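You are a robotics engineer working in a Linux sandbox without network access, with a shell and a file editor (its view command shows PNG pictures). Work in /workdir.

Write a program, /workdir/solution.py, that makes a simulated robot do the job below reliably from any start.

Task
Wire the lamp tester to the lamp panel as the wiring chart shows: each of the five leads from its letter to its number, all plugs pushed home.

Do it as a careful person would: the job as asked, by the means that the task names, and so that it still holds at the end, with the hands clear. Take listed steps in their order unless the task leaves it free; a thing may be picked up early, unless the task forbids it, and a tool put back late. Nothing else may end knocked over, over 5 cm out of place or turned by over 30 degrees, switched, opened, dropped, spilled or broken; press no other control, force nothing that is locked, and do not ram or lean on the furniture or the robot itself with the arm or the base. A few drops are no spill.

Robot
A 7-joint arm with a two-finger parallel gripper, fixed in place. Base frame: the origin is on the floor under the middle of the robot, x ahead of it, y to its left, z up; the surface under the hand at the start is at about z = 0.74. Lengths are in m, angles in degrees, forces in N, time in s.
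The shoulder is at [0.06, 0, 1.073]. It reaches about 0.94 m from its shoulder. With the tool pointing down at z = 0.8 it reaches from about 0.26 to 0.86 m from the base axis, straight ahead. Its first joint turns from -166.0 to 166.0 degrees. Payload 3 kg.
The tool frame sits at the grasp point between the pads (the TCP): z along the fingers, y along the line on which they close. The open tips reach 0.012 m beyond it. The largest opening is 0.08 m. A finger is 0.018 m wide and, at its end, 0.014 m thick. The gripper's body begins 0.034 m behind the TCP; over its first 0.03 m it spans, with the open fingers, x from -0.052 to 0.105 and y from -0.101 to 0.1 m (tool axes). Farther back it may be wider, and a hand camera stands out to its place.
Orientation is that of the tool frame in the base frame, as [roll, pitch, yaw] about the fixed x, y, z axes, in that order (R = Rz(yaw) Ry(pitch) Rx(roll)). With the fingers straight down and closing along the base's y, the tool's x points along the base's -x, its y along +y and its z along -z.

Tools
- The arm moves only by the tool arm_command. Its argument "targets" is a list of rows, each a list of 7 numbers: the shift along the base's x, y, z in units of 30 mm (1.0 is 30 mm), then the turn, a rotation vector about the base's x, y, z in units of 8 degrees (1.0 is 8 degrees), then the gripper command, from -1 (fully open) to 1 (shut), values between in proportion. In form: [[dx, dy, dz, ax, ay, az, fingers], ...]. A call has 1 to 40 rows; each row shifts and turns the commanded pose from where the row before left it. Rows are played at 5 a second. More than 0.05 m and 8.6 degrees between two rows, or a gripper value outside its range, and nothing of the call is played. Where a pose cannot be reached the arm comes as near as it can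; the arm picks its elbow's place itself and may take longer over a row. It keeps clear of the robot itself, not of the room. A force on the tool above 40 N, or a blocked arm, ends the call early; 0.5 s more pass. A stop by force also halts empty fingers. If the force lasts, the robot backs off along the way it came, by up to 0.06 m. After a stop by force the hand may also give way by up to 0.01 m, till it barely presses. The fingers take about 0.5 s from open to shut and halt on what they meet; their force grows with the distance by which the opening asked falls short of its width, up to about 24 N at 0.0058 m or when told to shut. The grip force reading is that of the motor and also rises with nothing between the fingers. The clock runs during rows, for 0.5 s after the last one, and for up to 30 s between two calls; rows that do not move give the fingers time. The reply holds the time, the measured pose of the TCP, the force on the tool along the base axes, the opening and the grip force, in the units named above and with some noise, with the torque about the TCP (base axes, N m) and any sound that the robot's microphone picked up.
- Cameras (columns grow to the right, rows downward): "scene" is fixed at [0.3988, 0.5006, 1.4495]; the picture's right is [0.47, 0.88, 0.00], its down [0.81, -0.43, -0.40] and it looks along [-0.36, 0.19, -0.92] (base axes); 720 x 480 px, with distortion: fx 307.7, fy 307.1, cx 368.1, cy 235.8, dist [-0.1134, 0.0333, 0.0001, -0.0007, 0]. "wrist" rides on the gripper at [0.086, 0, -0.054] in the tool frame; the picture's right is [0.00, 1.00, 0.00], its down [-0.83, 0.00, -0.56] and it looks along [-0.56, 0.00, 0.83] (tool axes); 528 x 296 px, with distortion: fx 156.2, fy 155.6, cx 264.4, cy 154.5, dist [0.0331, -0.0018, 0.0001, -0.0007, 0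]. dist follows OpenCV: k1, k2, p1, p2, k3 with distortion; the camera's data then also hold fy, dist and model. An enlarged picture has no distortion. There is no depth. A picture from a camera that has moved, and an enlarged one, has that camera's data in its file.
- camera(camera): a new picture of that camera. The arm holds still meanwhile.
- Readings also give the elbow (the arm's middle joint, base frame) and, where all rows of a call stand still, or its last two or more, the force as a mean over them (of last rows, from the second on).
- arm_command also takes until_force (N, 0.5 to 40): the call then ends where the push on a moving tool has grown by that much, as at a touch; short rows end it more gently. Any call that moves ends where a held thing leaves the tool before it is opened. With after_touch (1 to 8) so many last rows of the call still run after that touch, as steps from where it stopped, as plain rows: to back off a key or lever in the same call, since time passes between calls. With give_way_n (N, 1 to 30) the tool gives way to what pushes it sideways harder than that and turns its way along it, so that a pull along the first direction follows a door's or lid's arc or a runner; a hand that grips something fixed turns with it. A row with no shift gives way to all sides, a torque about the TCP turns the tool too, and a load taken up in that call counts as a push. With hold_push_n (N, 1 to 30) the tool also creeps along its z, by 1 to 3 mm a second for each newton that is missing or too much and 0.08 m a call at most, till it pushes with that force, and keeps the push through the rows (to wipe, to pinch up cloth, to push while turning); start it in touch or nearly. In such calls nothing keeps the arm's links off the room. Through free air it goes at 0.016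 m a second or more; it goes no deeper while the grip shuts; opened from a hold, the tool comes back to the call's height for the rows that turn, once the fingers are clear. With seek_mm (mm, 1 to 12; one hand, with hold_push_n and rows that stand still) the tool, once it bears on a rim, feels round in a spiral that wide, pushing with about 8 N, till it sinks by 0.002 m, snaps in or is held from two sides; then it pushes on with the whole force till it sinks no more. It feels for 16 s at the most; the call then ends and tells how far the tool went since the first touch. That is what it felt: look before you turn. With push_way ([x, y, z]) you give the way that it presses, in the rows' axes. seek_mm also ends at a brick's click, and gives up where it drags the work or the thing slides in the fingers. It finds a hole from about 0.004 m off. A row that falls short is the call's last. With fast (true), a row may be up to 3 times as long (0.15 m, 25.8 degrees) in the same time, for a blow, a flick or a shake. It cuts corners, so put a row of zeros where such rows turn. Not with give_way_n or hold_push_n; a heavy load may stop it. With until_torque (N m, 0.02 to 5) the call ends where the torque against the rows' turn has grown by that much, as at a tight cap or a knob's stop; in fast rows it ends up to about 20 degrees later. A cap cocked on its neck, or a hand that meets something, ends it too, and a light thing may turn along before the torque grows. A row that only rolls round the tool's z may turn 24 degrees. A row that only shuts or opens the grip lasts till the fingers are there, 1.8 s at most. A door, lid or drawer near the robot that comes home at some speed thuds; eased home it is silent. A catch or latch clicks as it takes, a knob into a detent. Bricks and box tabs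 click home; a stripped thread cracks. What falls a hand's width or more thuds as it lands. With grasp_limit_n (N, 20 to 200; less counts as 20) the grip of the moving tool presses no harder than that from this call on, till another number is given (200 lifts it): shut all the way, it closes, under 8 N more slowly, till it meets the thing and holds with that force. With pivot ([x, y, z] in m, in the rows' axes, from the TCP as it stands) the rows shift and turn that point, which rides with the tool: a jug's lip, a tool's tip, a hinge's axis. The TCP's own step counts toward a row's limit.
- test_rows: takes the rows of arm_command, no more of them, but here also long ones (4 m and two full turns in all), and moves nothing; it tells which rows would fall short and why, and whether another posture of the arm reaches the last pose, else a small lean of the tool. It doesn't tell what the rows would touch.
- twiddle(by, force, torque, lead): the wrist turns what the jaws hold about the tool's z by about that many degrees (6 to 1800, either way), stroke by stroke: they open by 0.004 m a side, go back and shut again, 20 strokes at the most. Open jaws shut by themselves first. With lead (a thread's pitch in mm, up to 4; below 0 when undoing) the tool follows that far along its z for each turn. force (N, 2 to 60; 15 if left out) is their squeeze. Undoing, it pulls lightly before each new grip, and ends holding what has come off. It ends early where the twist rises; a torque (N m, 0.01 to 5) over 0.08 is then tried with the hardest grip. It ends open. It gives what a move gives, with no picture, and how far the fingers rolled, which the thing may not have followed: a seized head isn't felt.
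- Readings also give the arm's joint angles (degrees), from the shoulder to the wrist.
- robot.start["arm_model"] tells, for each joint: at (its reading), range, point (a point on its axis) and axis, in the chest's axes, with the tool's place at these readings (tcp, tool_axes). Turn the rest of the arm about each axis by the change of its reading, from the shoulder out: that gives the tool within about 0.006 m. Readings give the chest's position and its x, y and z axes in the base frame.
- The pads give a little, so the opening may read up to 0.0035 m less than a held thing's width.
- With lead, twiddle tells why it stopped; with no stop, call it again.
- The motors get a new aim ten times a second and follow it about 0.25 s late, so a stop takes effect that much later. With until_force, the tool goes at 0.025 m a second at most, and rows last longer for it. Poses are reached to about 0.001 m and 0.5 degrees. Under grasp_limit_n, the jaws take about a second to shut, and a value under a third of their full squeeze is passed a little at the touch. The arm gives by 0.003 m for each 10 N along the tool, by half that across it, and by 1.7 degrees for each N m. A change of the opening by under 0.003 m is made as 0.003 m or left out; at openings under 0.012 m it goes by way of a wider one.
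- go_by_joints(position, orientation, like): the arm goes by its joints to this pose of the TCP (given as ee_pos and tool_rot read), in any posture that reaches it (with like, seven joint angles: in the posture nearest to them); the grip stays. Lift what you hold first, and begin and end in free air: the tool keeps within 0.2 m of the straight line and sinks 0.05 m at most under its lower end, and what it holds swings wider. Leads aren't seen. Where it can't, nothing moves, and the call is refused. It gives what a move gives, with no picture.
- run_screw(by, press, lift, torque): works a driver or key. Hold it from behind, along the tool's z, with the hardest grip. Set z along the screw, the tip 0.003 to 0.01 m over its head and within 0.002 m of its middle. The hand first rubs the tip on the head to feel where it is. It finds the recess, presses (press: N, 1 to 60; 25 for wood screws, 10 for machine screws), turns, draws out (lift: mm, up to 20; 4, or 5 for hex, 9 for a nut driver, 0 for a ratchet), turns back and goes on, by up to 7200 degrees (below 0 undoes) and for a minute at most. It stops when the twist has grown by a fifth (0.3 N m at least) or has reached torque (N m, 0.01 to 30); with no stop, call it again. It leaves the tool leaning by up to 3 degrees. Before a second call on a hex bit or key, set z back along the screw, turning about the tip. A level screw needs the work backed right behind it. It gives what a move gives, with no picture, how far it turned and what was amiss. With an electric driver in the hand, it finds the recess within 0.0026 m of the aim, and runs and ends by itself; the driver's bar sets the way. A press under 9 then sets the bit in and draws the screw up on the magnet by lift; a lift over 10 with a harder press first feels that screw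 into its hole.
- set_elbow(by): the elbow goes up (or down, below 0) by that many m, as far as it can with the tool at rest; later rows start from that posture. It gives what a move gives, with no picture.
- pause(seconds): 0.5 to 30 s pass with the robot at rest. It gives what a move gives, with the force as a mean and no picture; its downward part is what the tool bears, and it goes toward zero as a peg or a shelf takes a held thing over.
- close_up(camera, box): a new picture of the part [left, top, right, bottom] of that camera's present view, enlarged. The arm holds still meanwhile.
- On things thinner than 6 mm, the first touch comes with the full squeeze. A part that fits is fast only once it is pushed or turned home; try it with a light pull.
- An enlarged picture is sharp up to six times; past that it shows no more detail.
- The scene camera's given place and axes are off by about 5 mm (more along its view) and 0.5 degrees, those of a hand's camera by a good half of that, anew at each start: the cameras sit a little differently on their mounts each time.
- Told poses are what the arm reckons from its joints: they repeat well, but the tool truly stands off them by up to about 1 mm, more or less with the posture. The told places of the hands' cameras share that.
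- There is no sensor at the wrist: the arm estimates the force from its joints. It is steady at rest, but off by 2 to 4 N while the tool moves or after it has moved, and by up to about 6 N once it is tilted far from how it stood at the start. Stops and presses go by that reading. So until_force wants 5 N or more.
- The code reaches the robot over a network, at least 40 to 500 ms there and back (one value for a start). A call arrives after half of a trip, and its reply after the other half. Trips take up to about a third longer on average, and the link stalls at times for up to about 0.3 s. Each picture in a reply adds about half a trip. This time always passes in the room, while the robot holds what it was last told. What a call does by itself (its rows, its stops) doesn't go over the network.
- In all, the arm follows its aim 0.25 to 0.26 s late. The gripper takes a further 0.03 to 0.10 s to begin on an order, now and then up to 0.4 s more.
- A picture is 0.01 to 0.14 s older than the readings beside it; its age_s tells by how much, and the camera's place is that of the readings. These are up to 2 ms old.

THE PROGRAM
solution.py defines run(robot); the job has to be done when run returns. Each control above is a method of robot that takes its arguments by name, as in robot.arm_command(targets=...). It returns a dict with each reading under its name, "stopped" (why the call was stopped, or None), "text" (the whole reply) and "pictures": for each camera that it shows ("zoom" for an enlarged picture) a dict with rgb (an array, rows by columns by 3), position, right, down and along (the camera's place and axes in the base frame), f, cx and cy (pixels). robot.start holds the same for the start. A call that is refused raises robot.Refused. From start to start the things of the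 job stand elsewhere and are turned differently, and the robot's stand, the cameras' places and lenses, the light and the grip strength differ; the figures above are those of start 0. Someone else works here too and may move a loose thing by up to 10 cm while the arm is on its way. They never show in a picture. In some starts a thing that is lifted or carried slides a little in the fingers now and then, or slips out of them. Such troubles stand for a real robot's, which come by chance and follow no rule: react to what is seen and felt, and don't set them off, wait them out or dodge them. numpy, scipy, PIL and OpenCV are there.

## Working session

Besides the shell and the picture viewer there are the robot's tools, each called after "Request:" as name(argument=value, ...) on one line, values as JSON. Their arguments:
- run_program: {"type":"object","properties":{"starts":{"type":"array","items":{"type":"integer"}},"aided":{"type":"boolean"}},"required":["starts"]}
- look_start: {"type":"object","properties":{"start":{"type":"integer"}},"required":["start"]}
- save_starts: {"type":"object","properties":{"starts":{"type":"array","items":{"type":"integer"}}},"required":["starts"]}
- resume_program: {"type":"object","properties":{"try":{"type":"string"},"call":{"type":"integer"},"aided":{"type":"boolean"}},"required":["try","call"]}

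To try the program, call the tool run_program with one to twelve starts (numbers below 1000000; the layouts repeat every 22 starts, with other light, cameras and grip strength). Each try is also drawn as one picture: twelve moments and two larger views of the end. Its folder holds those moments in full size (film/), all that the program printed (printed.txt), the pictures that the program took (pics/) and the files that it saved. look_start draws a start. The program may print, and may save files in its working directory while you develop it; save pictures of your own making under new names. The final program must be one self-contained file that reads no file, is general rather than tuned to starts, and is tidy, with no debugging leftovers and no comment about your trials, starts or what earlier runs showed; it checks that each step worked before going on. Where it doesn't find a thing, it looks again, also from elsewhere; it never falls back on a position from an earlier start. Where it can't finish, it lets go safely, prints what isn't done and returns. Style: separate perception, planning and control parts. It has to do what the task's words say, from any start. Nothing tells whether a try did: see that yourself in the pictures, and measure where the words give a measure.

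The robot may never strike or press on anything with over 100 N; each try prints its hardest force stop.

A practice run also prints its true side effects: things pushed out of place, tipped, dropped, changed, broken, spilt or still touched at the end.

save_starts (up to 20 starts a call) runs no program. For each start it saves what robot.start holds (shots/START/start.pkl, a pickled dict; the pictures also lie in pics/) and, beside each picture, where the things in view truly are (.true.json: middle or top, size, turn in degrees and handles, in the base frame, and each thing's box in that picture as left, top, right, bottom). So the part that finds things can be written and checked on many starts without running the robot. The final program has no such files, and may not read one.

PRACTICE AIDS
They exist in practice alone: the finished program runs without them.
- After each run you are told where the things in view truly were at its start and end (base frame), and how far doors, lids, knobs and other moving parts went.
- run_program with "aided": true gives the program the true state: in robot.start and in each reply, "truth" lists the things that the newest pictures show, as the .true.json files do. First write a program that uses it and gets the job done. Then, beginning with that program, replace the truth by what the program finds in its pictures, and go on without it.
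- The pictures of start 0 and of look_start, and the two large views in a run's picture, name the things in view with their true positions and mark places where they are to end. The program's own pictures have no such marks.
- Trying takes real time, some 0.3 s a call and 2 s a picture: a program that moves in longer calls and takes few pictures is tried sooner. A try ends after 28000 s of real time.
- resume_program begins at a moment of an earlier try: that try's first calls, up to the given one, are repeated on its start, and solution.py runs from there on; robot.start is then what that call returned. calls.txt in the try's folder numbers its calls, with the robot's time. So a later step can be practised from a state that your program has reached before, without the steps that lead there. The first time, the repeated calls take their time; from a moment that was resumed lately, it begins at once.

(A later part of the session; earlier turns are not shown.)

View /workdir/v/m0.png

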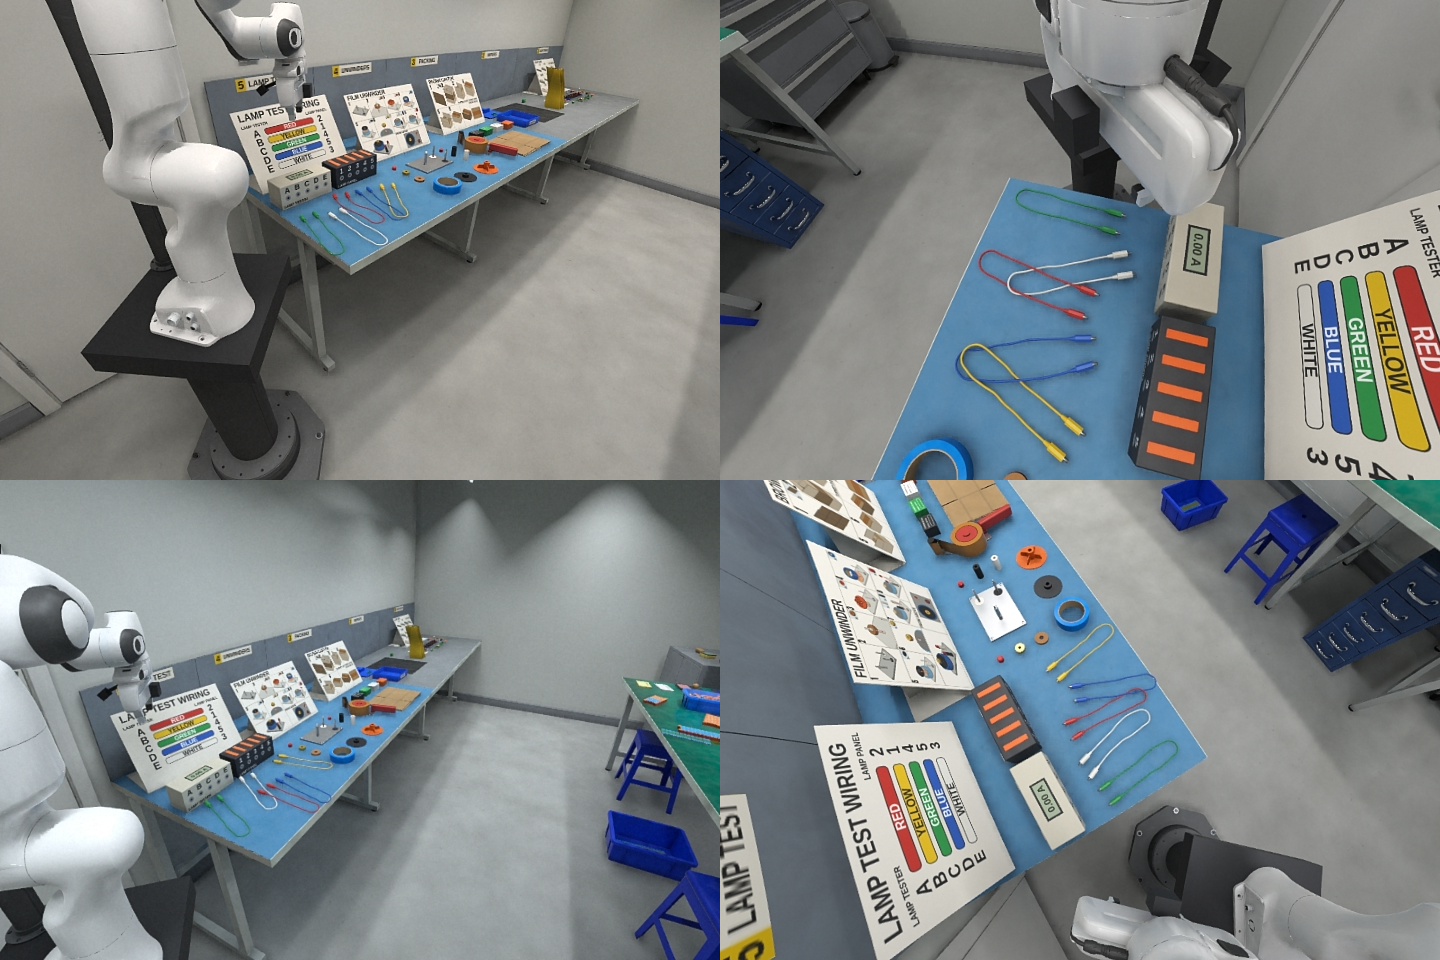

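View /workdir/v/m1.png

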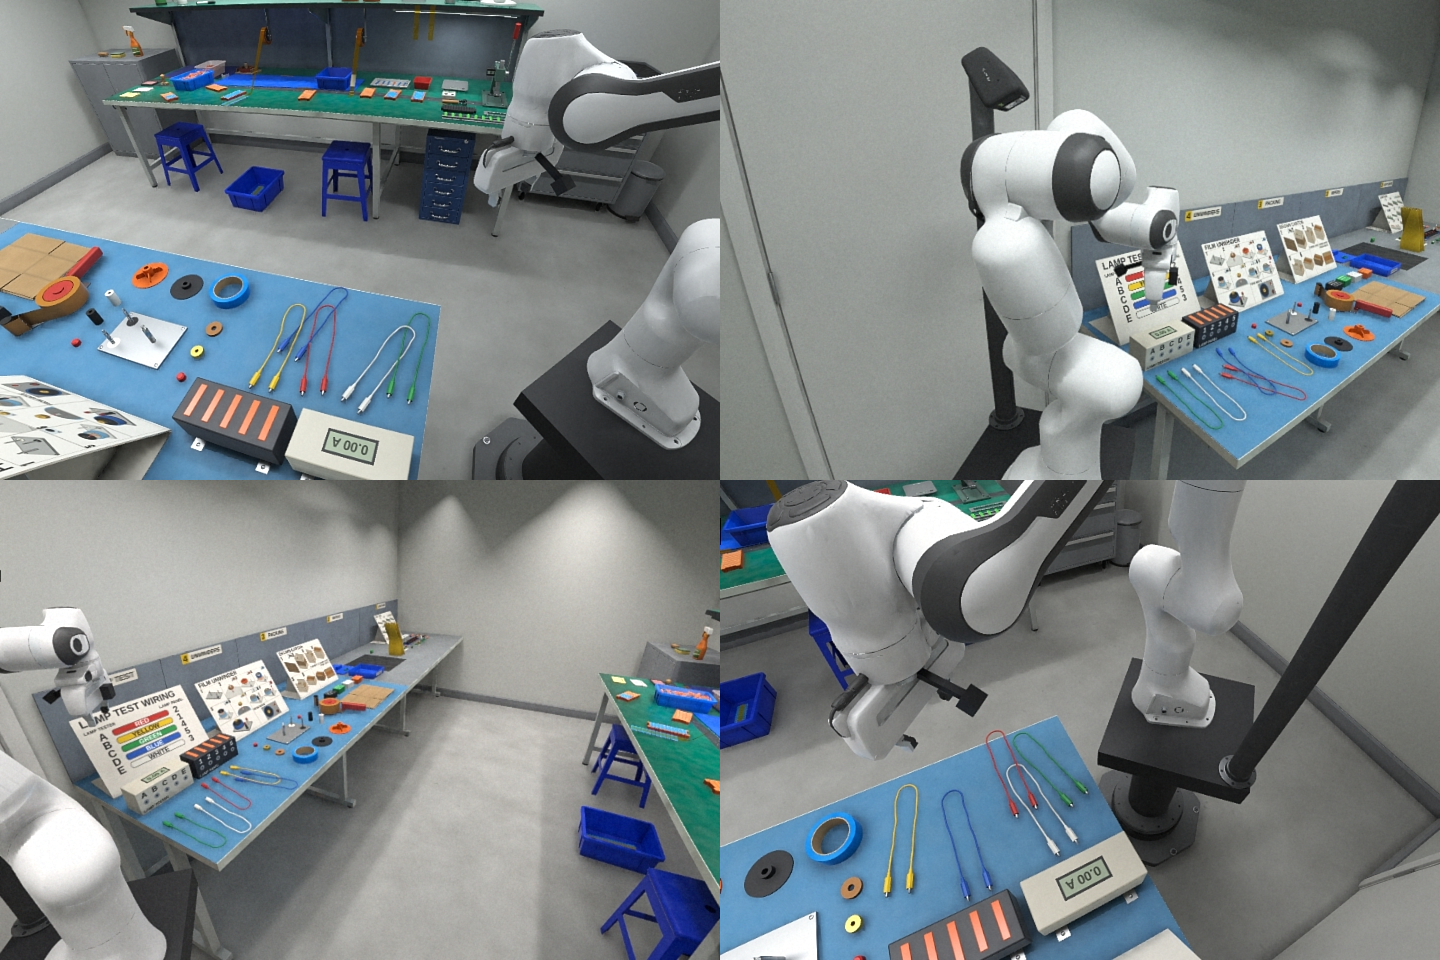

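View /workdir/v/w.png

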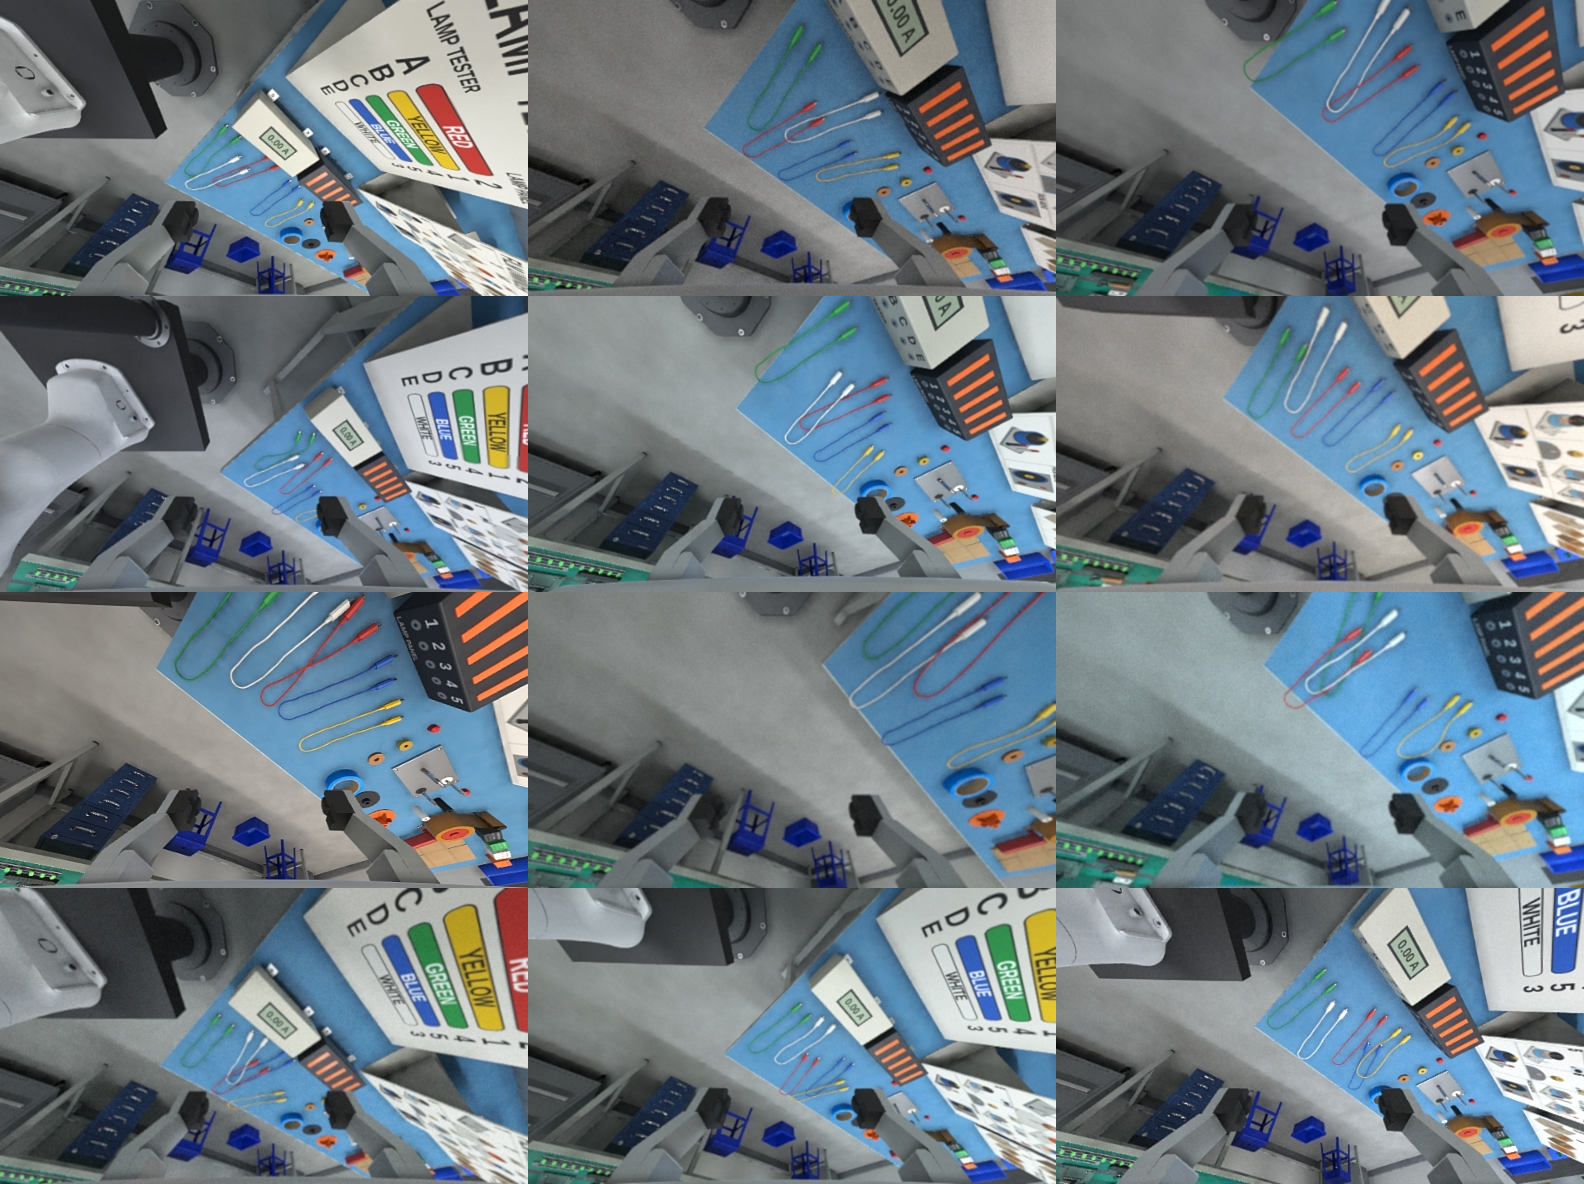

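```bash
cd /workdir; cat > dev.py <<'EOF'
import numpy as np, cv2, pickle, json
def rays(p, uv):
    uv=np.asarray(uv,float).reshape(-1,1,2)
    K=np.array([[p['f'],0,p['cx']],[0,p.get('fy',p['f']),p['cy']],[0,0,1]])
    d=np.asarray(p.get('dist',np.zeros(5)),float)
    n=cv2.undistortPoints(uv,K,d).reshape(-1,2)
    return n[:,:1]*np.asarray(p['right'])+n[:,1:]*np.asarray(p['down'])+np.asarray(p['along'])
def onz(p,uv,z):
    r=rays(p,uv); o=np.asarray(p['position'])
    return o+r*((z-o[2])/r[:,2])[:,None]
def load(path):
    p=json.load(open(path.replace('.png','.json'))); p={k:(np.array(v) if isinstance(v,list) else v) for k,v in p.items()}
    p['rgb']=cv2.imread(path)[:,:,::-1].copy(); return p
EOF
python3 -c "
from dev import *
p=load('shots/0/pics/000_scene.png')
for z in (0.81,0.82,0.83): print(z,onz(p,[(283,240),(375,264),(382,238),(297,215),(383,274),(476,297)],z).round(3).tolist())
print(onz(p,[(290,259),(373,283),(383,288),(474,312),(216,413)],0.74).round(3))
cv2.imwrite('v/a.png',cv2.resize(p['rgb'][200:330,270:500,::-1],None,fx=5,fy=5,interpolation=cv2.INTER_CUBIC))
"
cat > solution.py <<'EOF'
import numpy as np, cv2, pickle, time
from scipy.spatial.transform import Rotation as Rot
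def toolR(head, tilt):
    f=np.array([np.cos(np.radians(head)),np.sin(np.radians(head)),0]); u=np.array([0,0,1.])
    t=np.radians(tilt)
    z=f*np.sin(t)-u*np.cos(t); x=f*np.cos(t)+u*np.sin(t)
    return np.column_stack([x,np.cross(z,x),z])
class A:
    def __init__(s,robot):
        s.r=robot; s.last=robot.start; s.p=np.array(s.last['ee_pos']); s.R=Rot.from_euler('xyz',s.last['tool_rot'],degrees=True).as_matrix(); s.g=-1
    def rows(s,p,R,step=0.03,astep=8):
        d=np.array(p)-s.p; rv=Rot.from_matrix(R@s.R.T).as_rotvec(degrees=True)
        n=int(max(1,np.ceil(np.linalg.norm(d)/step),np.ceil(np.linalg.norm(rv)/astep)))
        return [list(d/n/0.03)+list(rv/n/8)+[s.g]]*n
    def go(s,p,R,**k):
        rows=s.rows(p,R)
        print('TEST',s.r.test_rows(targets=rows)['text'])
        s.last=s.r.arm_command(targets=rows,**k); s.p=np.array(p); s.R=R
        print(s.last['text'], list(s.last['pictures'].keys()) if 'pictures' in s.last else None, list(s.last.keys()))
def run(robot):
    a=A(robot)
    print(robot.start.get('truth'))
    f=np.array([np.cos(np.radians(140)),np.sin(np.radians(140)),0])
    c=np.array([0.17,0.60,0.78])
    a.go([0.3,0.45,1.08],a.R)
    a.go([0.3,0.45,1.08],toolR(140,34))
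    r=robot.camera(camera='wrist'); print(r['text'],r.get('truth'))
    robot.camera(camera='scene')
    a.go(c-f*0.2+[0,0,0.1],toolR(140,60))
    r=robot.camera(camera='wrist'); print(r['text'],r.get('truth'))
    r=robot.close_up(camera='wrist',box=[132,0,396,148]); print(r['text'],{k:(v.shape if k=='rgb' else v) for k,v in r['pictures']['zoom'].items()})
    r=robot.close_up(camera='wrist',box=[176,40,264,128]); print(r['text'],{k:(v.shape if k=='rgb' else v) for k,v in r['pictures']['zoom'].items()})
    r=robot.close_up(camera='wrist',box=[0,0,528,296]); print(r['text'],{k:(v.shape if k=='rgb' else v) for k,v in r['pictures']['zoom'].items()})
    robot.camera(camera='scene')
EOF
```

```text
0.81 [[0.069, 0.455, 0.81], [0.217, 0.613, 0.81], [0.17, 0.657, 0.81], [0.025, 0.508, 0.81], [0.245, 0.618, 0.81], [0.383, 0.768, 0.81]]
0.82 [[0.074, 0.456, 0.82], [0.22, 0.612, 0.82], [0.173, 0.654, 0.82], [0.031, 0.508, 0.82], [0.247, 0.616, 0.82], [0.383, 0.764, 0.82]]
0.83 [[0.08, 0.457, 0.83], [0.223, 0.61, 0.83], [0.177, 0.652, 0.83], [0.037, 0.508, 0.83], [0.25, 0.614, 0.83], [0.383, 0.76, 0.83]]
[[0.089 0.447 0.74 ]
 [0.237 0.599 0.74 ]
 [0.258 0.614 0.74 ]
 [0.408 0.773 0.74 ]
 [0.336 0.172 0.74 ]]
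```

View /workdir/v/a.png

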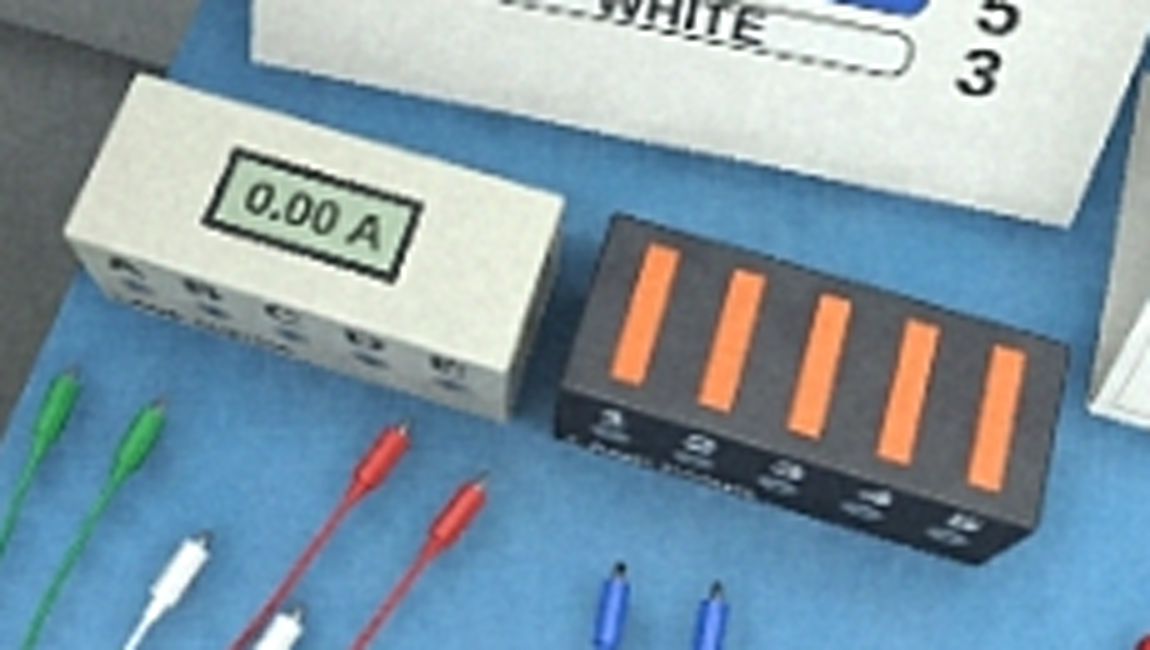

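```bash
cd /workdir; sed -i 's/c=np.array(\[0.17,0.60,0.78\])/c=np.array([0.2,0.56,0.78])/; s/(140)/(136)/g; s/toolR(140/toolR(136/g' solution.py
```

```text
(no output)
```

Request:
run_program(starts=[0], aided=true)

```text
start 0: the program ran to its end; ended at 8 s after 13 calls; force stops 0; side effects: none; picture: runs/004_start0/film.png
truly, at the start (base frame, m): green lead middle [0.232, 0.332, 0.743]; green plug middle [0.131, 0.408, 0.746], turned -135.0 degrees; green plug middle [0.163, 0.438, 0.746], turned -144.0 degrees; white lead middle [0.312, 0.333, 0.743]; white plug middle [0.229, 0.43, 0.746], turned -149.0 degrees; white plug middle [0.277, 0.455, 0.746], turned -151.0 degrees; red lead middle [0.298, 0.432, 0.743]; red plug middle [0.222, 0.534, 0.746], turned -153.0 degrees; red plug middle [0.261, 0.554, 0.746], turned -154.0 degrees; blue lead middle [0.442, 0.532, 0.743]; blue plug middle [0.332, 0.594, 0.746], turned -130.0 degrees; blue plug middle [0.36, 0.628, 0.746], turned -130.0 degrees; yellow lead middle [0.53, 0.599, 0.743]; yellow plug middle [0.429, 0.655, 0.746], turned -109.0 degrees; yellow plug middle [0.443, 0.696, 0.746], turned -109.0 degrees; wiring chart middle [0.065, 0.788, 0.873], turned 50.0 degrees
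truly, at the end (base frame, m): green lead middle [0.232, 0.332, 0.743]; green plug middle [0.131, 0.408, 0.746], turned -135.0 degrees; green plug middle [0.163, 0.438, 0.746], turned -144.0 degrees; white lead middle [0.312, 0.333, 0.743]; white plug middle [0.229, 0.43, 0.746], turned -149.0 degrees; white plug middle [0.277, 0.455, 0.746], turned -151.0 degrees; red lead middle [0.298, 0.432, 0.743]; red plug middle [0.222, 0.534, 0.746], turned -153.0 degrees; red plug middle [0.261, 0.554, 0.746], turned -154.0 degrees; blue lead middle [0.442, 0.532, 0.743]; blue plug middle [0.332, 0.594, 0.746], turned -130.0 degrees; blue plug middle [0.36, 0.628, 0.746], turned -130.0 degrees; yellow lead middle [0.53, 0.599, 0.743]; yellow plug middle [0.429, 0.655, 0.746], turned -109.0 degrees; yellow plug middle [0.443, 0.696, 0.746], turned -109.0 degrees; brake washer middle [0.558, 0.707, 0.744], turned 45.0 degrees
, 0.048], 'yaw': -151.0, 'tilt': 90, 'foot_top_z': [0.74, 0.752]}, {'name': 'red lead', 'centre': [0.298, 0.432, 0.743], 'corners': [[0.349, 0.36, 0.742], [0.271, 0.534, 0.746], [0.232, 0.515, 0.746], [0.32, 0.345, 0.742]], 'top_z': 0.746}, {'name': 'red plug', 'centre': [0.222, 0.534, 0.746], 'size': [0.012, 0.012, 0.048], 'yaw': -153.0, 'tilt': 90, 'foot_top_z': [0.74, 0.752]}, {'name': 'red plug', 'centre': [0.261, 0.554, 0.746], 'size': [0.012, 0.012, 0.048], 'yaw': -154.0, 'tilt': 90, 'foot_top_z': [0.74, 0.752]}, {'name': 'blue lead', 'centre': [0.442, 0.532, 0.743], 'corners': [[0.498, 0.462, 0.742], [0.518, 0.49, 0.742], [0.377, 0.615, 0.746], [0.349, 0.581, 0.746]], 'top_z': 0.746}, {'name': 'blue plug', 'centre': [0.332, 0.594, 0.746], 'size': [0.012, 0.012, 0.048], 'yaw': -130.0, 'tilt': 90, 'foot_top_z': [0.74, 0.752]}, {'name': 'blue plug', 'centre':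 [0.36, 0.628, 0.746], 'size': [0.012, 0.012, 0.048], 'yaw': -130.0, 'tilt': 90, 'foot_top_z': [0.74, 0.752]}, {'name': 'yellow lead', 'centre': [0.53, 0.599, 0.743], 'corners': [[0.599, 0.547, 0.742], [0.464, 0.689, 0.746], [0.45, 0.648, 0.746], [0.574, 0.524, 0.742]], 'top_z': 0.746}, {'name': 'yellow plug', 'centre': [0.429, 0.655, 0.746], 'size': [0.012, 0.012, 0.048], 'yaw': -109.0, 'tilt': 90, 'foot_top_z': [0.74, 0.752]}, {'name': 'yellow plug', 'centre': [0.443, 0.696, 0.746], 'size': [0.012, 0.012, 0.048], 'yaw': -109.0, 'tilt': 90, 'foot_top_z': [0.74, 0.752]}, {'name': 'brake washer', 'centre': [0.558, 0.707, 0.744], 'size': [0.04, 0.04, 0.008], 'yaw': 45.0, 'tilt': 0, 'foot_top_z': [0.74, 0.748]}]
2.04 times; it has an f, cx and cy of its own {'position': array([0.3465, 0.4191, 0.9812]), 'right': array([ 0.6938,  0.7202, -0.0036]), 'down': array([ 0.6493, -0.6277, -0.4294]), 'along': array([-0.3115,  0.2956, -0.9031]), 'f': 319.2, 'cx': 264.2, 'cy': 308.6, 'age_s': 0.085, 'rgb': (296, 528, 3)}
3.41 times; it has an f, cx and cy of its own {'position': array([0.3464, 0.4192, 0.9813]), 'right': array([ 0.6939,  0.7201, -0.0038]), 'down': array([ 0.6494, -0.6279, -0.4291]), 'along': array([-0.3113,  0.2953, -0.9033]), 'f': 533.4, 'cx': 413.5, 'cy': 385.9, 'age_s': 0.098, 'rgb': (296, 528, 3)}
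1.02 times; it has an f, cx and cy of its own {'position': array([0.3464, 0.4192, 0.9813]), 'right': array([ 0.6939,  0.7201, -0.0038]), 'down': array([ 0.6494, -0.628 , -0.4289]), 'along': array([-0.3112,  0.2951, -0.9034]), 'f': 159.9, 'cx': 263.5, 'cy': 154.2, 'age_s': 0.078, 'rgb': (296, 528, 3)}
```

```bash
cd /workdir; ls runs/004_start0 runs/004_start0/*/; cat runs/004_start0/calls.txt; cut -c1-300 runs/004_start0/printed.txt
```

```text
runs/004_start0:
calls.txt
film
film.png
pics
printed.txt
solution.py

runs/004_start0/film/:
00_0s.png
01_0s.png
02_5s.png
03_5s.png
04_5s.png
05_5s.png
06_8s.png
07_8s.png
08_8s.png
09_8s.png
10_8s.png
11_8s.png

runs/004_start0/pics/:
000_scene.json
000_scene.png
000_wrist.json
000_wrist.png
005_wrist.json
005_wrist.png
006_scene.json
006_scene.png
009_wrist.json
009_wrist.png
010_zoom.json
010_zoom.png
011_zoom.json
011_zoom.png
012_zoom.json
012_zoom.png
013_scene.json
013_scene.png
1 0.1 s test_rows
2 2.7 s arm_command
3 2.8 s test_rows
4 4.9 s arm_command
5 5.0 s camera
6 5.2 s camera
7 5.3 s test_rows
8 7.3 s arm_command
9 7.5 s camera
10 7.6 s close_up
11 7.8 s close_up
12 8.0 s close_up
13 8.2 s camera
[{'name': 'green lead', 'centre': [0.232, 0.332, 0.743], 'corners': [[0.283, 0.261, 0.742], [0.304, 0.281, 0.742], [0.176, 0.42, 0.746], [0.147, 0.393, 0.746]], 'top_z': 0.746}, {'name': 'green plug', 'centre': [0.131, 0.408, 0.746], 'size': [0.012, 0.012, 0.048], 'yaw': -135.0, 'tilt': 90, 'foot_to
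TEST every row is in reach
clock: 2.7
ee_pos: [0.2999, 0.4499, 1.0795]
tool_rot: [-180.0, -0.1, -179.9]
ft_force: [-0.5, 0.2, -0.8]
ft_torque: [-0.14, -0.06, 0.02]
width: 0.08
grasp_force: 0.0
joint angles: [48.1, -6.9, 13.4, 125.1, 1.9, 61.8, 60.4]
elbow: [0.0742, 0.044, 1.3962]
joints allow a turn about the tool's z of: [60.0, -270.0]
chest position: [0.0, 0.0001, 1.0729]
chest axes: [[1.0, 0.0, 0.0], [0.0, 1.0, -0.0001], [0.0, 0.0001, 1.0]] [] ['stopped', 'text', 'clock', 'ee_pos', 'tool_rot', 'ft_force', 'ft_torque', 'width', 'grasp_force', 'joint angles', 'elbow', "joints allow a turn about the tool's z of", 'chest position', 'chest axes', 'truth', 'pictures']
TEST every row is in reach
clock: 4.9
ee_pos: [0.3002, 0.4507, 1.0798]
tool_rot: [179.8, -33.8, 135.8]
ft_force: [0.2, 0.6, -2.2]
ft_torque: [0.09, 0.08, 0.15]
width: 0.08
grasp_force: 0.0
joint angles: [44.4, -8.1, 7.5, 129.9, 40.5, 60.9, 74.9]
elbow: [0.0791, 0.0329, 1.3969]
joints allow a turn about the tool's z of: [40.0, -280.0]
chest position: [0.0001, 0.0, 1.0729]
chest axes: [[1.0, 0.0, -0.0001], [0.0, 1.0, 0.0], [0.0001, 0.0, 1.0]] [] ['stopped', 'text', 'clock', 'ee_pos', 'tool_rot', 'ft_force', 'ft_torque', 'width', 'grasp_force', 'joint angles', 'elbow', "joints allow a turn about the tool's z of", 'chest position', 'chest axes', 'truth', 'pictures']
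taken [{'name': 'green lead', 'centre': [0.232, 0.332, 0.743], 'corners': [[0.283, 0.261, 0.742], [0.304, 0.281, 0.742], [0.176, 0.42, 0.746], [0.147, 0.393, 0.746]], 'top_z': 0.746}, {'name': 'green plug', 'centre': [0.131, 0.408, 0.746], 'size': [0.012, 0.012, 0.048], 'yaw': -135.0, 'tilt': 90, 'f
TEST every row is in reach
clock: 7.3
ee_pos: [0.3443, 0.4215, 0.8801]
tool_rot: [-179.9, -59.8, 136.1]
ft_force: [-0.7, 1.6, -2.1]
ft_torque: [0.03, 0.18, 0.21]
width: 0.08
grasp_force: 0.0
joint angles: [39.3, 21.2, -0.1, 128.4, 68.2, 67.6, 32.9]
elbow: [0.208, 0.121, 1.3381]
joints allow a turn about the tool's z of: [80.0, -240.0]
chest position: [0.0, 0.0, 1.0729]
chest axes: [[1.0, 0.0, 0.0], [0.0, 1.0, 0.0], [0.0, 0.0, 1.0]] [] ['stopped', 'text', 'clock', 'ee_pos', 'tool_rot', 'ft_force', 'ft_torque', 'width', 'grasp_force', 'joint angles', 'elbow', "joints allow a turn about the tool's z of", 'chest position', 'chest axes', 'truth', 'pictures']
taken [{'name': 'green lead', 'centre': [0.232, 0.332, 0.743], 'corners': [[0.283, 0.261, 0.742], [0.304, 0.281, 0.742], [0.176, 0.42, 0.746], [0.147, 0.393, 0.746]], 'top_z': 0.746}, {'name': 'green plug', 'centre': [0.131, 0.408, 0.746], 'size': [0.012, 0.012, 0.048], 'yaw': -135.0, 'tilt': 90, 'f
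2.04 times; it has an f, cx and cy of its own {'position': array([0.3465, 0.4191, 0.9812]), 'right': array([ 0.6938,  0.7202, -0.0036]), 'down': array([ 0.6493, -0.6277, -0.4294]), 'along': array([-0.3115,  0.2956, -0.9031]), 'f': 319.2, 'cx': 264.2, 'cy': 308.6, 'age_s': 0.085, 'rgb': (296, 528, 3)
3.41 times; it has an f, cx and cy of its own {'position': array([0.3464, 0.4192, 0.9813]), 'right': array([ 0.6939,  0.7201, -0.0038]), 'down': array([ 0.6494, -0.6279, -0.4291]), 'along': array([-0.3113,  0.2953, -0.9033]), 'f': 533.4, 'cx': 413.5, 'cy': 385.9, 'age_s': 0.098, 'rgb': (296, 528, 3)
1.02 times; it has an f, cx and cy of its own {'position': array([0.3464, 0.4192, 0.9813]), 'right': array([ 0.6939,  0.7201, -0.0038]), 'down': array([ 0.6494, -0.628 , -0.4289]), 'along': array([-0.3112,  0.2951, -0.9034]), 'f': 159.9, 'cx': 263.5, 'cy': 154.2, 'age_s': 0.078, 'rgb': (296, 528, 3)
```

View /workdir/runs/004_start0/film.png

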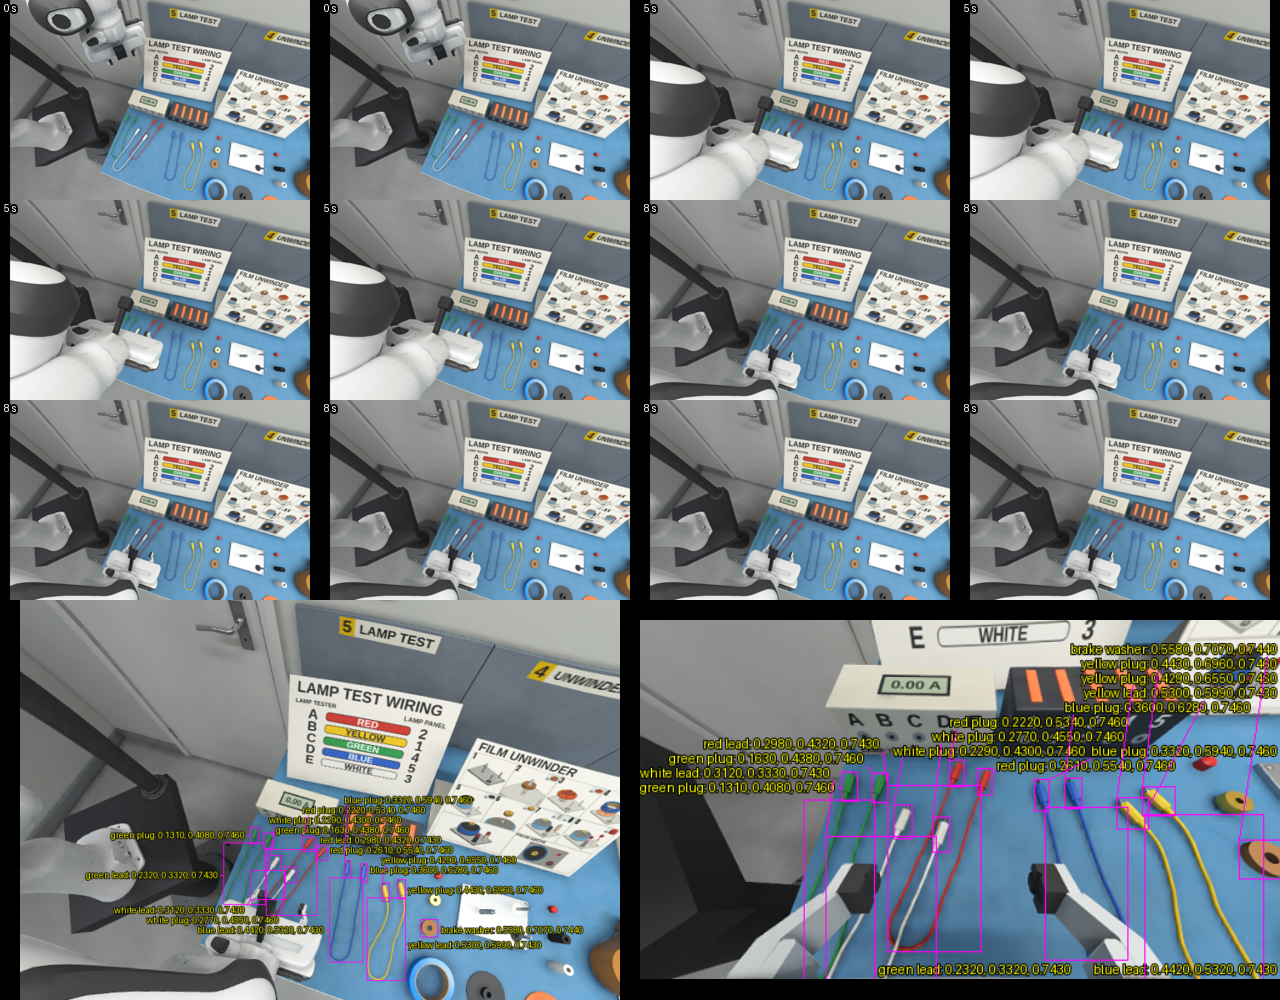

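```bash
cd /workdir; cat > mont.py <<'EOF'
import sys,cv2,numpy as np
out=sys.argv[1]; cols=int(sys.argv[2]); sc=float(sys.argv[3]); ims=[cv2.imread(f) for f in sys.argv[4:]]
h=max(i.shape[0] for i in ims); w=max(i.shape[1] for i in ims)
L=[]
for i,f in zip(ims,sys.argv[4:]):
    c=np.zeros((h,w,3),np.uint8); c[:i.shape[0],:i.shape[1]]=i
    c=cv2.resize(c,None,fx=sc,fy=sc,interpolation=cv2.INTER_CUBIC if sc>=1 else cv2.INTER_AREA)
    cv2.putText(c,f.split('/')[-1][:-4],(3,14),0,0.45,(255,0,255),1); L.append(c)
while len(L)%cols: L.append(L[0]*0)
cv2.imwrite(out,np.vstack([np.hstack(L[i:i+cols]) for i in range(0,len(L),cols)]))
EOF
P=runs/004_start0/pics; python3 mont.py v/a.png 2 1.5 $P/005_wrist.png $P/009_wrist.png $P/010_zoom.png $P/011_zoom.png
```

```text
(no output)
```

View /workdir/v/a.png

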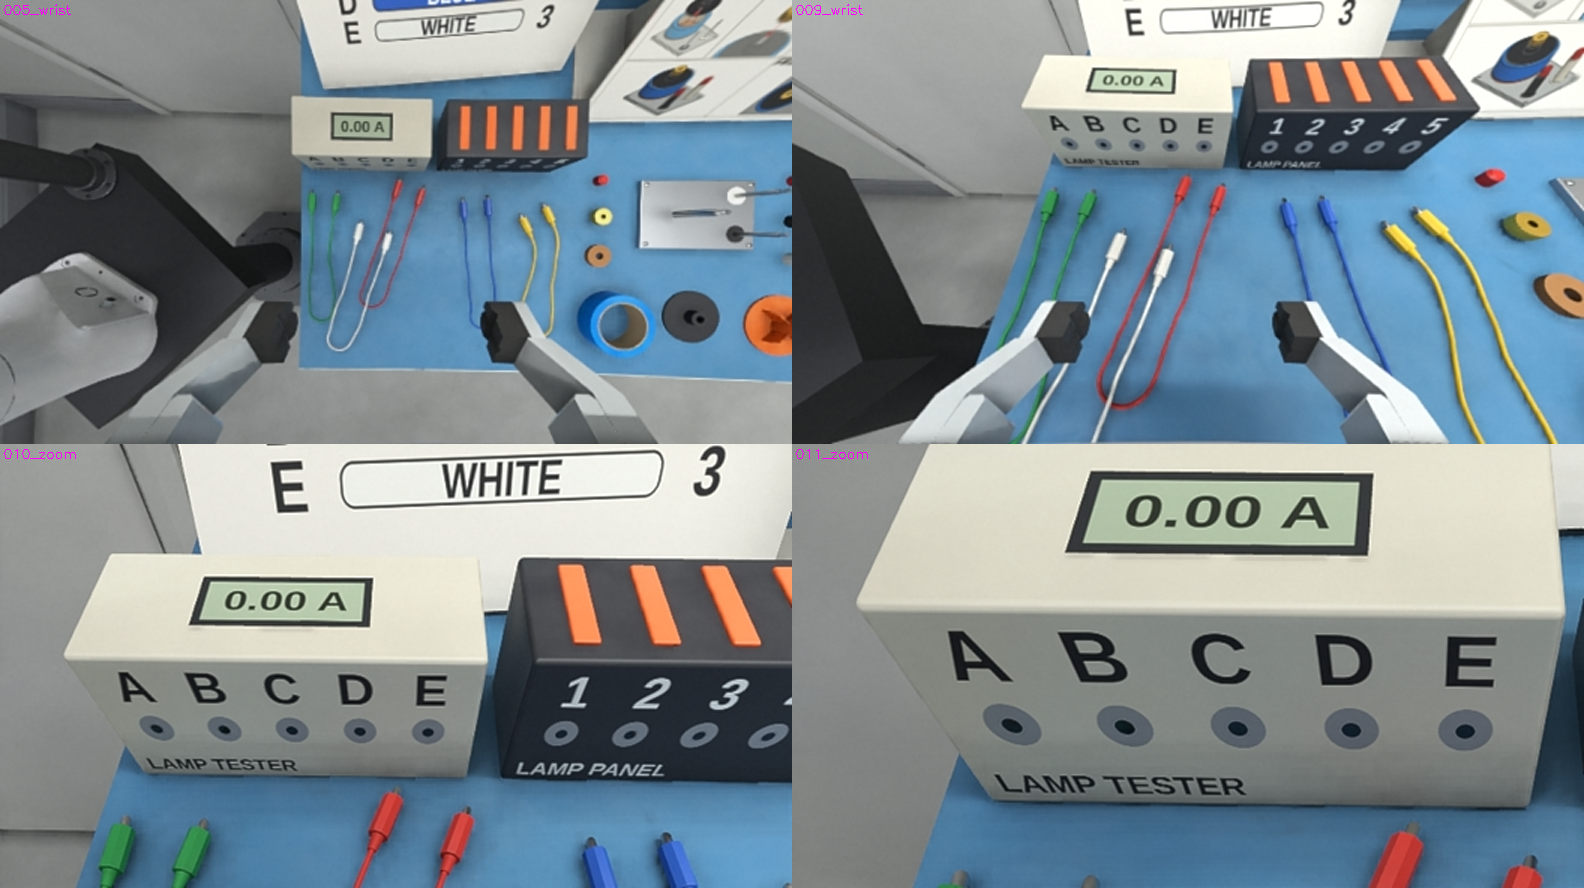

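```bash
cd /workdir; cat > base.py <<'EOF'
import numpy as np, cv2, pickle, time
from scipy.spatial.transform import Rotation as Rot
def hv(h): return np.array([np.cos(np.radians(h)),np.sin(np.radians(h)),0])
def toolR(head, tilt):
    f=hv(head); u=np.array([0,0,1.])
    t=np.radians(tilt)
    z=f*np.sin(t)-u*np.cos(t); x=f*np.cos(t)+u*np.sin(t)
    return np.column_stack([x,np.cross(z,x),z])
def proj(p,X):
    d=np.asarray(X)-p['position']; return np.array([p['cx']+p['f']*(d@p['right'])/(d@p['along']),p['cy']+p['f']*(d@p['down'])/(d@p['along'])])
class A:
    def __init__(s,robot):
        s.r=robot; s.last=robot.start; s.p=np.array(s.last['ee_pos']); s.R=Rot.from_euler('xyz',s.last['tool_rot'],degrees=True).as_matrix(); s.g=-1; s.log=[]
    def rows(s,p,R,step=0.03,astep=8):
        d=np.array(p)-s.p; rv=Rot.from_matrix(R@s.R.T).as_rotvec(degrees=True)
        n=int(max(1,np.ceil(np.linalg.norm(d)/step),np.ceil(np.linalg.norm(rv)/astep)))
        return [list(d/n/0.03)+list(rv/n/8)+[s.g]]*n
    def show(s,tag=''):
        l=s.last; print(tag,'t',l['clock'],l['ee_pos'],l['tool_rot'],'F',l['ft_force'],'T',l['ft_torque'],'w',l['width'],l['grasp_force'],'J',l['joint angles'],'stop',l['stopped'])
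        ex=[x for x in l['text'].split('\n') if x.split(':')[0] not in ('clock','ee_pos','tool_rot','ft_force','ft_torque','width','grasp_force','joint angles','elbow',"joints allow a turn about the tool's z of",'chest position','chest axes')]
        if ex: print('   ',ex)
    def go(s,p,R=None,step=0.03,still=0,**k):
        R=s.R if R is None else R
        rows=s.rows(p,R,step)+[[0]*6+[s.g]]*still
        s.last=s.r.arm_command(targets=rows,**k); s.p=np.array(p); s.R=R
        s.show('go %s'%np.round(p,4))
    def grip(s,w,**k):
        s.g=1-2*w/0.08; s.last=s.r.arm_command(targets=[[0]*6+[s.g]],**k); s.show('grip')
    def cam(s,R=None):
        R=s.R; return dict(position=s.p+R@[0.086,0,-0.054],right=R@[0,1,0],down=R@[-0.827,0,-0.562],along=R@[-0.562,0,0.827],f=156.2,cx=264.4,cy=154.5)
    def zoom(s,X,z):
        u=proj(s.cam(),X); w,h=264/z,148/z
        u=np.clip(u,[w,h],[528-w,296-h])
        r=s.r.close_up(camera='wrist',box=[int(round(v)) for v in (u[0]-w,u[1]-h,u[0]+w,u[1]+h)]); return r['pictures']['zoom']
    def szoom(s,X,z):
        u=proj(s.r.start['pictures']['scene'],X); w,h=360/z,240/z
        u=np.clip(u,[w,h],[720-w,480-h])
        r=s.r.close_up(camera='scene',box=[int(round(v)) for v in (u[0]-w,u[1]-h,u[0]+w,u[1]+h)]); return r['pictures']['zoom']
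EOF
cat base.py > solution.py; cat >> solution.py <<'EOF'
def run(robot):
    a=A(robot)
    f=hv(136); r=hv(46)
    c=np.array([0.163,0.523,0.78]); c2=np.array([0.333,0.693,0.78])
    a.go([0.3,0.45,1.08],a.R)
    a.go([0.3,0.45,1.08],toolR(136,34))
    for cc in (c,c2):
        a.go(cc-f*0.15+[0,0,0.02],toolR(136,70),still=2); a.zoom(cc,2.5)
        a.go(cc-f*0.10+[0,0,0.03],toolR(136,45),still=2); a.zoom(cc,2.0)
        a.go(cc-f*0.15+r*0.06+[0,0,0.06],toolR(156,60),still=2); a.zoom(cc,2.5)
    P=np.array([0.332,0.594,0.746])
    a.go(P+[0,0,0.06],toolR(140,34),still=2); a.zoom(P,6)
    a.zoom(a.p,2.5)
    a.go(P+[0,0,0.05],toolR(140,45),still=2)
    a.grip(0); a.zoom(a.p,4); a.szoom(a.p,4)
    a.grip(0.03)
    a.go(P+[0,0,0.02],toolR(140,45),still=2); a.zoom(a.p,3)
    a.go(P+[0,0,0.0],toolR(140,45),step=0.002,until_force=6); a.zoom(a.p,3);a.szoom(a.p,6)
EOF
```

```text
(no output)
```

Request:
run_program(starts=[0])

```text
start 0: the program ran to its end; ended at 29 s after 27 calls; force stops 0; side effects: none; picture: runs/005_start0/film.png
truly, at the start (base frame, m): green lead middle [0.232, 0.332, 0.743]; green plug middle [0.131, 0.408, 0.746], turned -135.0 degrees; green plug middle [0.163, 0.438, 0.746], turned -144.0 degrees; white lead middle [0.312, 0.333, 0.743]; white plug middle [0.229, 0.43, 0.746], turned -149.0 degrees; white plug middle [0.277, 0.455, 0.746], turned -151.0 degrees; red lead middle [0.298, 0.432, 0.743]; red plug middle [0.222, 0.534, 0.746], turned -153.0 degrees; red plug middle [0.261, 0.554, 0.746], turned -154.0 degrees; blue lead middle [0.442, 0.532, 0.743]; blue plug middle [0.332, 0.594, 0.746], turned -130.0 degrees; blue plug middle [0.36, 0.628, 0.746], turned -130.0 degrees; yellow lead middle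 [0.53, 0.599, 0.743]; yellow plug middle [0.429, 0.655, 0.746], turned -109.0 degrees; yellow plug middle [0.443, 0.696, 0.746], turned -109.0 degrees; wiring chart middle [0.065, 0.788, 0.873], turned 50.0 degrees
truly, at the end (base frame, m): green lead middle [0.232, 0.332, 0.743]; white lead middle [0.312, 0.333, 0.743]; white plug middle [0.277, 0.455, 0.746], turned -151.0 degrees; red lead middle [0.298, 0.432, 0.743]; red plug middle [0.222, 0.534, 0.746], turned -153.0 degrees; red plug middle [0.261, 0.554, 0.746], turned -154.0 degrees; blue lead middle [0.442, 0.532, 0.743]; blue plug middle [0.332, 0.594, 0.746], turned -130.0 degrees; blue plug middle [0.36, 0.628, 0.746], turned -130.0 degrees; yellow lead middle [0.53, 0.599, 0.743]; yellow plug middle [0.429, 0.655, 0.746], turned -109.0 degrees; yellow plug middle [0.443, 0.696, 0.746], turned -109.0 degrees; large thumb nut middle [0.509, 0.757, 0.747], turned -135.0 degrees; red end cap middle [0.463, 0.803, 0.747], turned -135.0 degrees; brake washer middle [0.558, 0.707, 0.744], turned 45.0 degrees; wiring chart middle [0.065, 0.788, 0.873], turned 50.0 degrees
59.8, 155.8] F [-0.2, 0.0, -2.8] T [0.1, 0.32, 0.33] w 0.08 0.1 J [44.5, 33.1, 0.7, 115.1, 56.5, 74.4, 31.0] stop None
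    ['mean force: [-0.23, -0.12, -2.61]']
go [0.4409 0.5888 0.8   ] t 14.4 [0.4401, 0.5889, 0.7998] [179.9, -70.0, 136.1] F [0.5, 0.2, -2.6] T [0.14, 0.49, 0.19] w 0.08 0.1 J [38.8, 59.1, 5.4, 79.8, 70.1, 74.6, 43.2] stop None
    ['mean force: [1.07, 0.6, -2.6]']
go [0.4049 0.6235 0.81  ] t 16.4 [0.4047, 0.6238, 0.8104] [-179.9, -44.8, 136.0] F [-1.1, 0.7, -2.5] T [-0.08, 0.12, 0.18] w 0.08 0.0 J [55.1, 50.0, -2.9, 86.3, 60.6, 56.4, 55.9] stop None
    ['mean force: [-0.4, 0.63, -2.37]']
go [0.4826 0.632  0.84  ] t 18.3 [0.4718, 0.6308, 0.8358] [-179.4, -57.9, 153.0] F [-0.4, -0.6, -2.6] T [-0.06, 0.25, 0.14] w 0.08 0.1 J [43.3, 80.6, 1.5, 30.6, 51.6, 94.1, 62.1] stop None
    ['out of reach, approached as far as the arm can: row 4 (row 4: the arm is stretched; short by 0.011 m and 3.0 degrees)']
go [0.332 0.594 0.806] t 21.0 [0.3215, 0.5927, 0.8019] [179.1, -32.0, 138.2] F [0.3, -0.3, -2.0] T [0.08, 0.09, 0.17] w 0.08 0.1 J [66.5, 39.3, -5.4, 105.3, 57.6, 41.6, 58.0] stop None
    ['mean force: [-0.04, -0.45, -1.98]']
go [0.332 0.594 0.796] t 22.7 [0.3215, 0.5936, 0.7923] [179.6, -42.9, 137.9] F [1.0, 0.4, -2.3] T [-0.04, 0.23, 0.25] w 0.08 0.1 J [59.3, 42.0, -0.5, 103.5, 65.9, 47.3, 48.6] stop None
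    ['mean force: [0.65, 0.6, -2.14]']
grip t 24.0 [0.3214, 0.5935, 0.7922] [179.6, -42.9, 137.9] F [0.9, 0.5, -2.4] T [-0.04, 0.23, 0.25] w 0.0 17.5 J [59.3, 42.0, -0.5, 103.5, 65.9, 47.3, 48.7] stop None
    ['mean force: [0.88, 0.45, -2.37]']
grip t 25.4 [0.3214, 0.5935, 0.7922] [179.6, -42.9, 137.9] F [0.9, 0.5, -2.4] T [-0.03, 0.23, 0.25] w 0.03 0.0 J [59.3, 42.0, -0.5, 103.5, 65.9, 47.3, 48.7] stop None
    ['mean force: [0.91, 0.42, -2.39]']
go [0.332 0.594 0.766] t 26.8 [0.3217, 0.5929, 0.7622] [179.6, -42.9, 137.9] F [0.4, 0.4, -0.9] T [0.07, 0.06, 0.29] w 0.03 0.0 J [58.6, 45.9, 0.4, 101.6, 67.1, 46.1, 46.5] stop None
    ['mean force: [0.63, 0.73, -0.85]']
go [0.332 0.594 0.746] t 28.9 [0.3217, 0.593, 0.7549] [179.7, -42.9, 137.9] F [0.4, 0.1, -0.6] T [0.0, 0.09, 0.28] w 0.0301 0.0 J [58.4, 46.9, 0.6, 101.0, 67.2, 45.9, 46.1] stop stopped in row 7: the force on the tool changed by as much as was asked; the commanded pose now lies on the row's line, as far along as the tool got
    ["stopped in row 7: the force on the tool changed by as much as was asked; the commanded pose now lies on the row's line, as far along as the tool got"]
```

```bash
cd /workdir; P=runs/005_start0/pics; ls $P | grep png | tr '\n' ' '; F=($(ls $P/*zoom.png)); python3 mont.py v/a.png 3 1 ${F[@]:0:6}; python3 mont.py v/b.png 2 1.5 ${F[6]} ${F[7]} ${F[8]} ${F[10]} ${F[11]};  python3 mont.py v/c.png 2 1 ${F[9]} ${F[12]}
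```

```text
000_scene.png 000_wrist.png 005_zoom.png 007_zoom.png 009_zoom.png 012_zoom.png 014_zoom.png 016_zoom.png 019_zoom.png 020_zoom.png 023_zoom.png 024_zoom.png 028_zoom.png 030_zoom.png 031_zoom.png 
```

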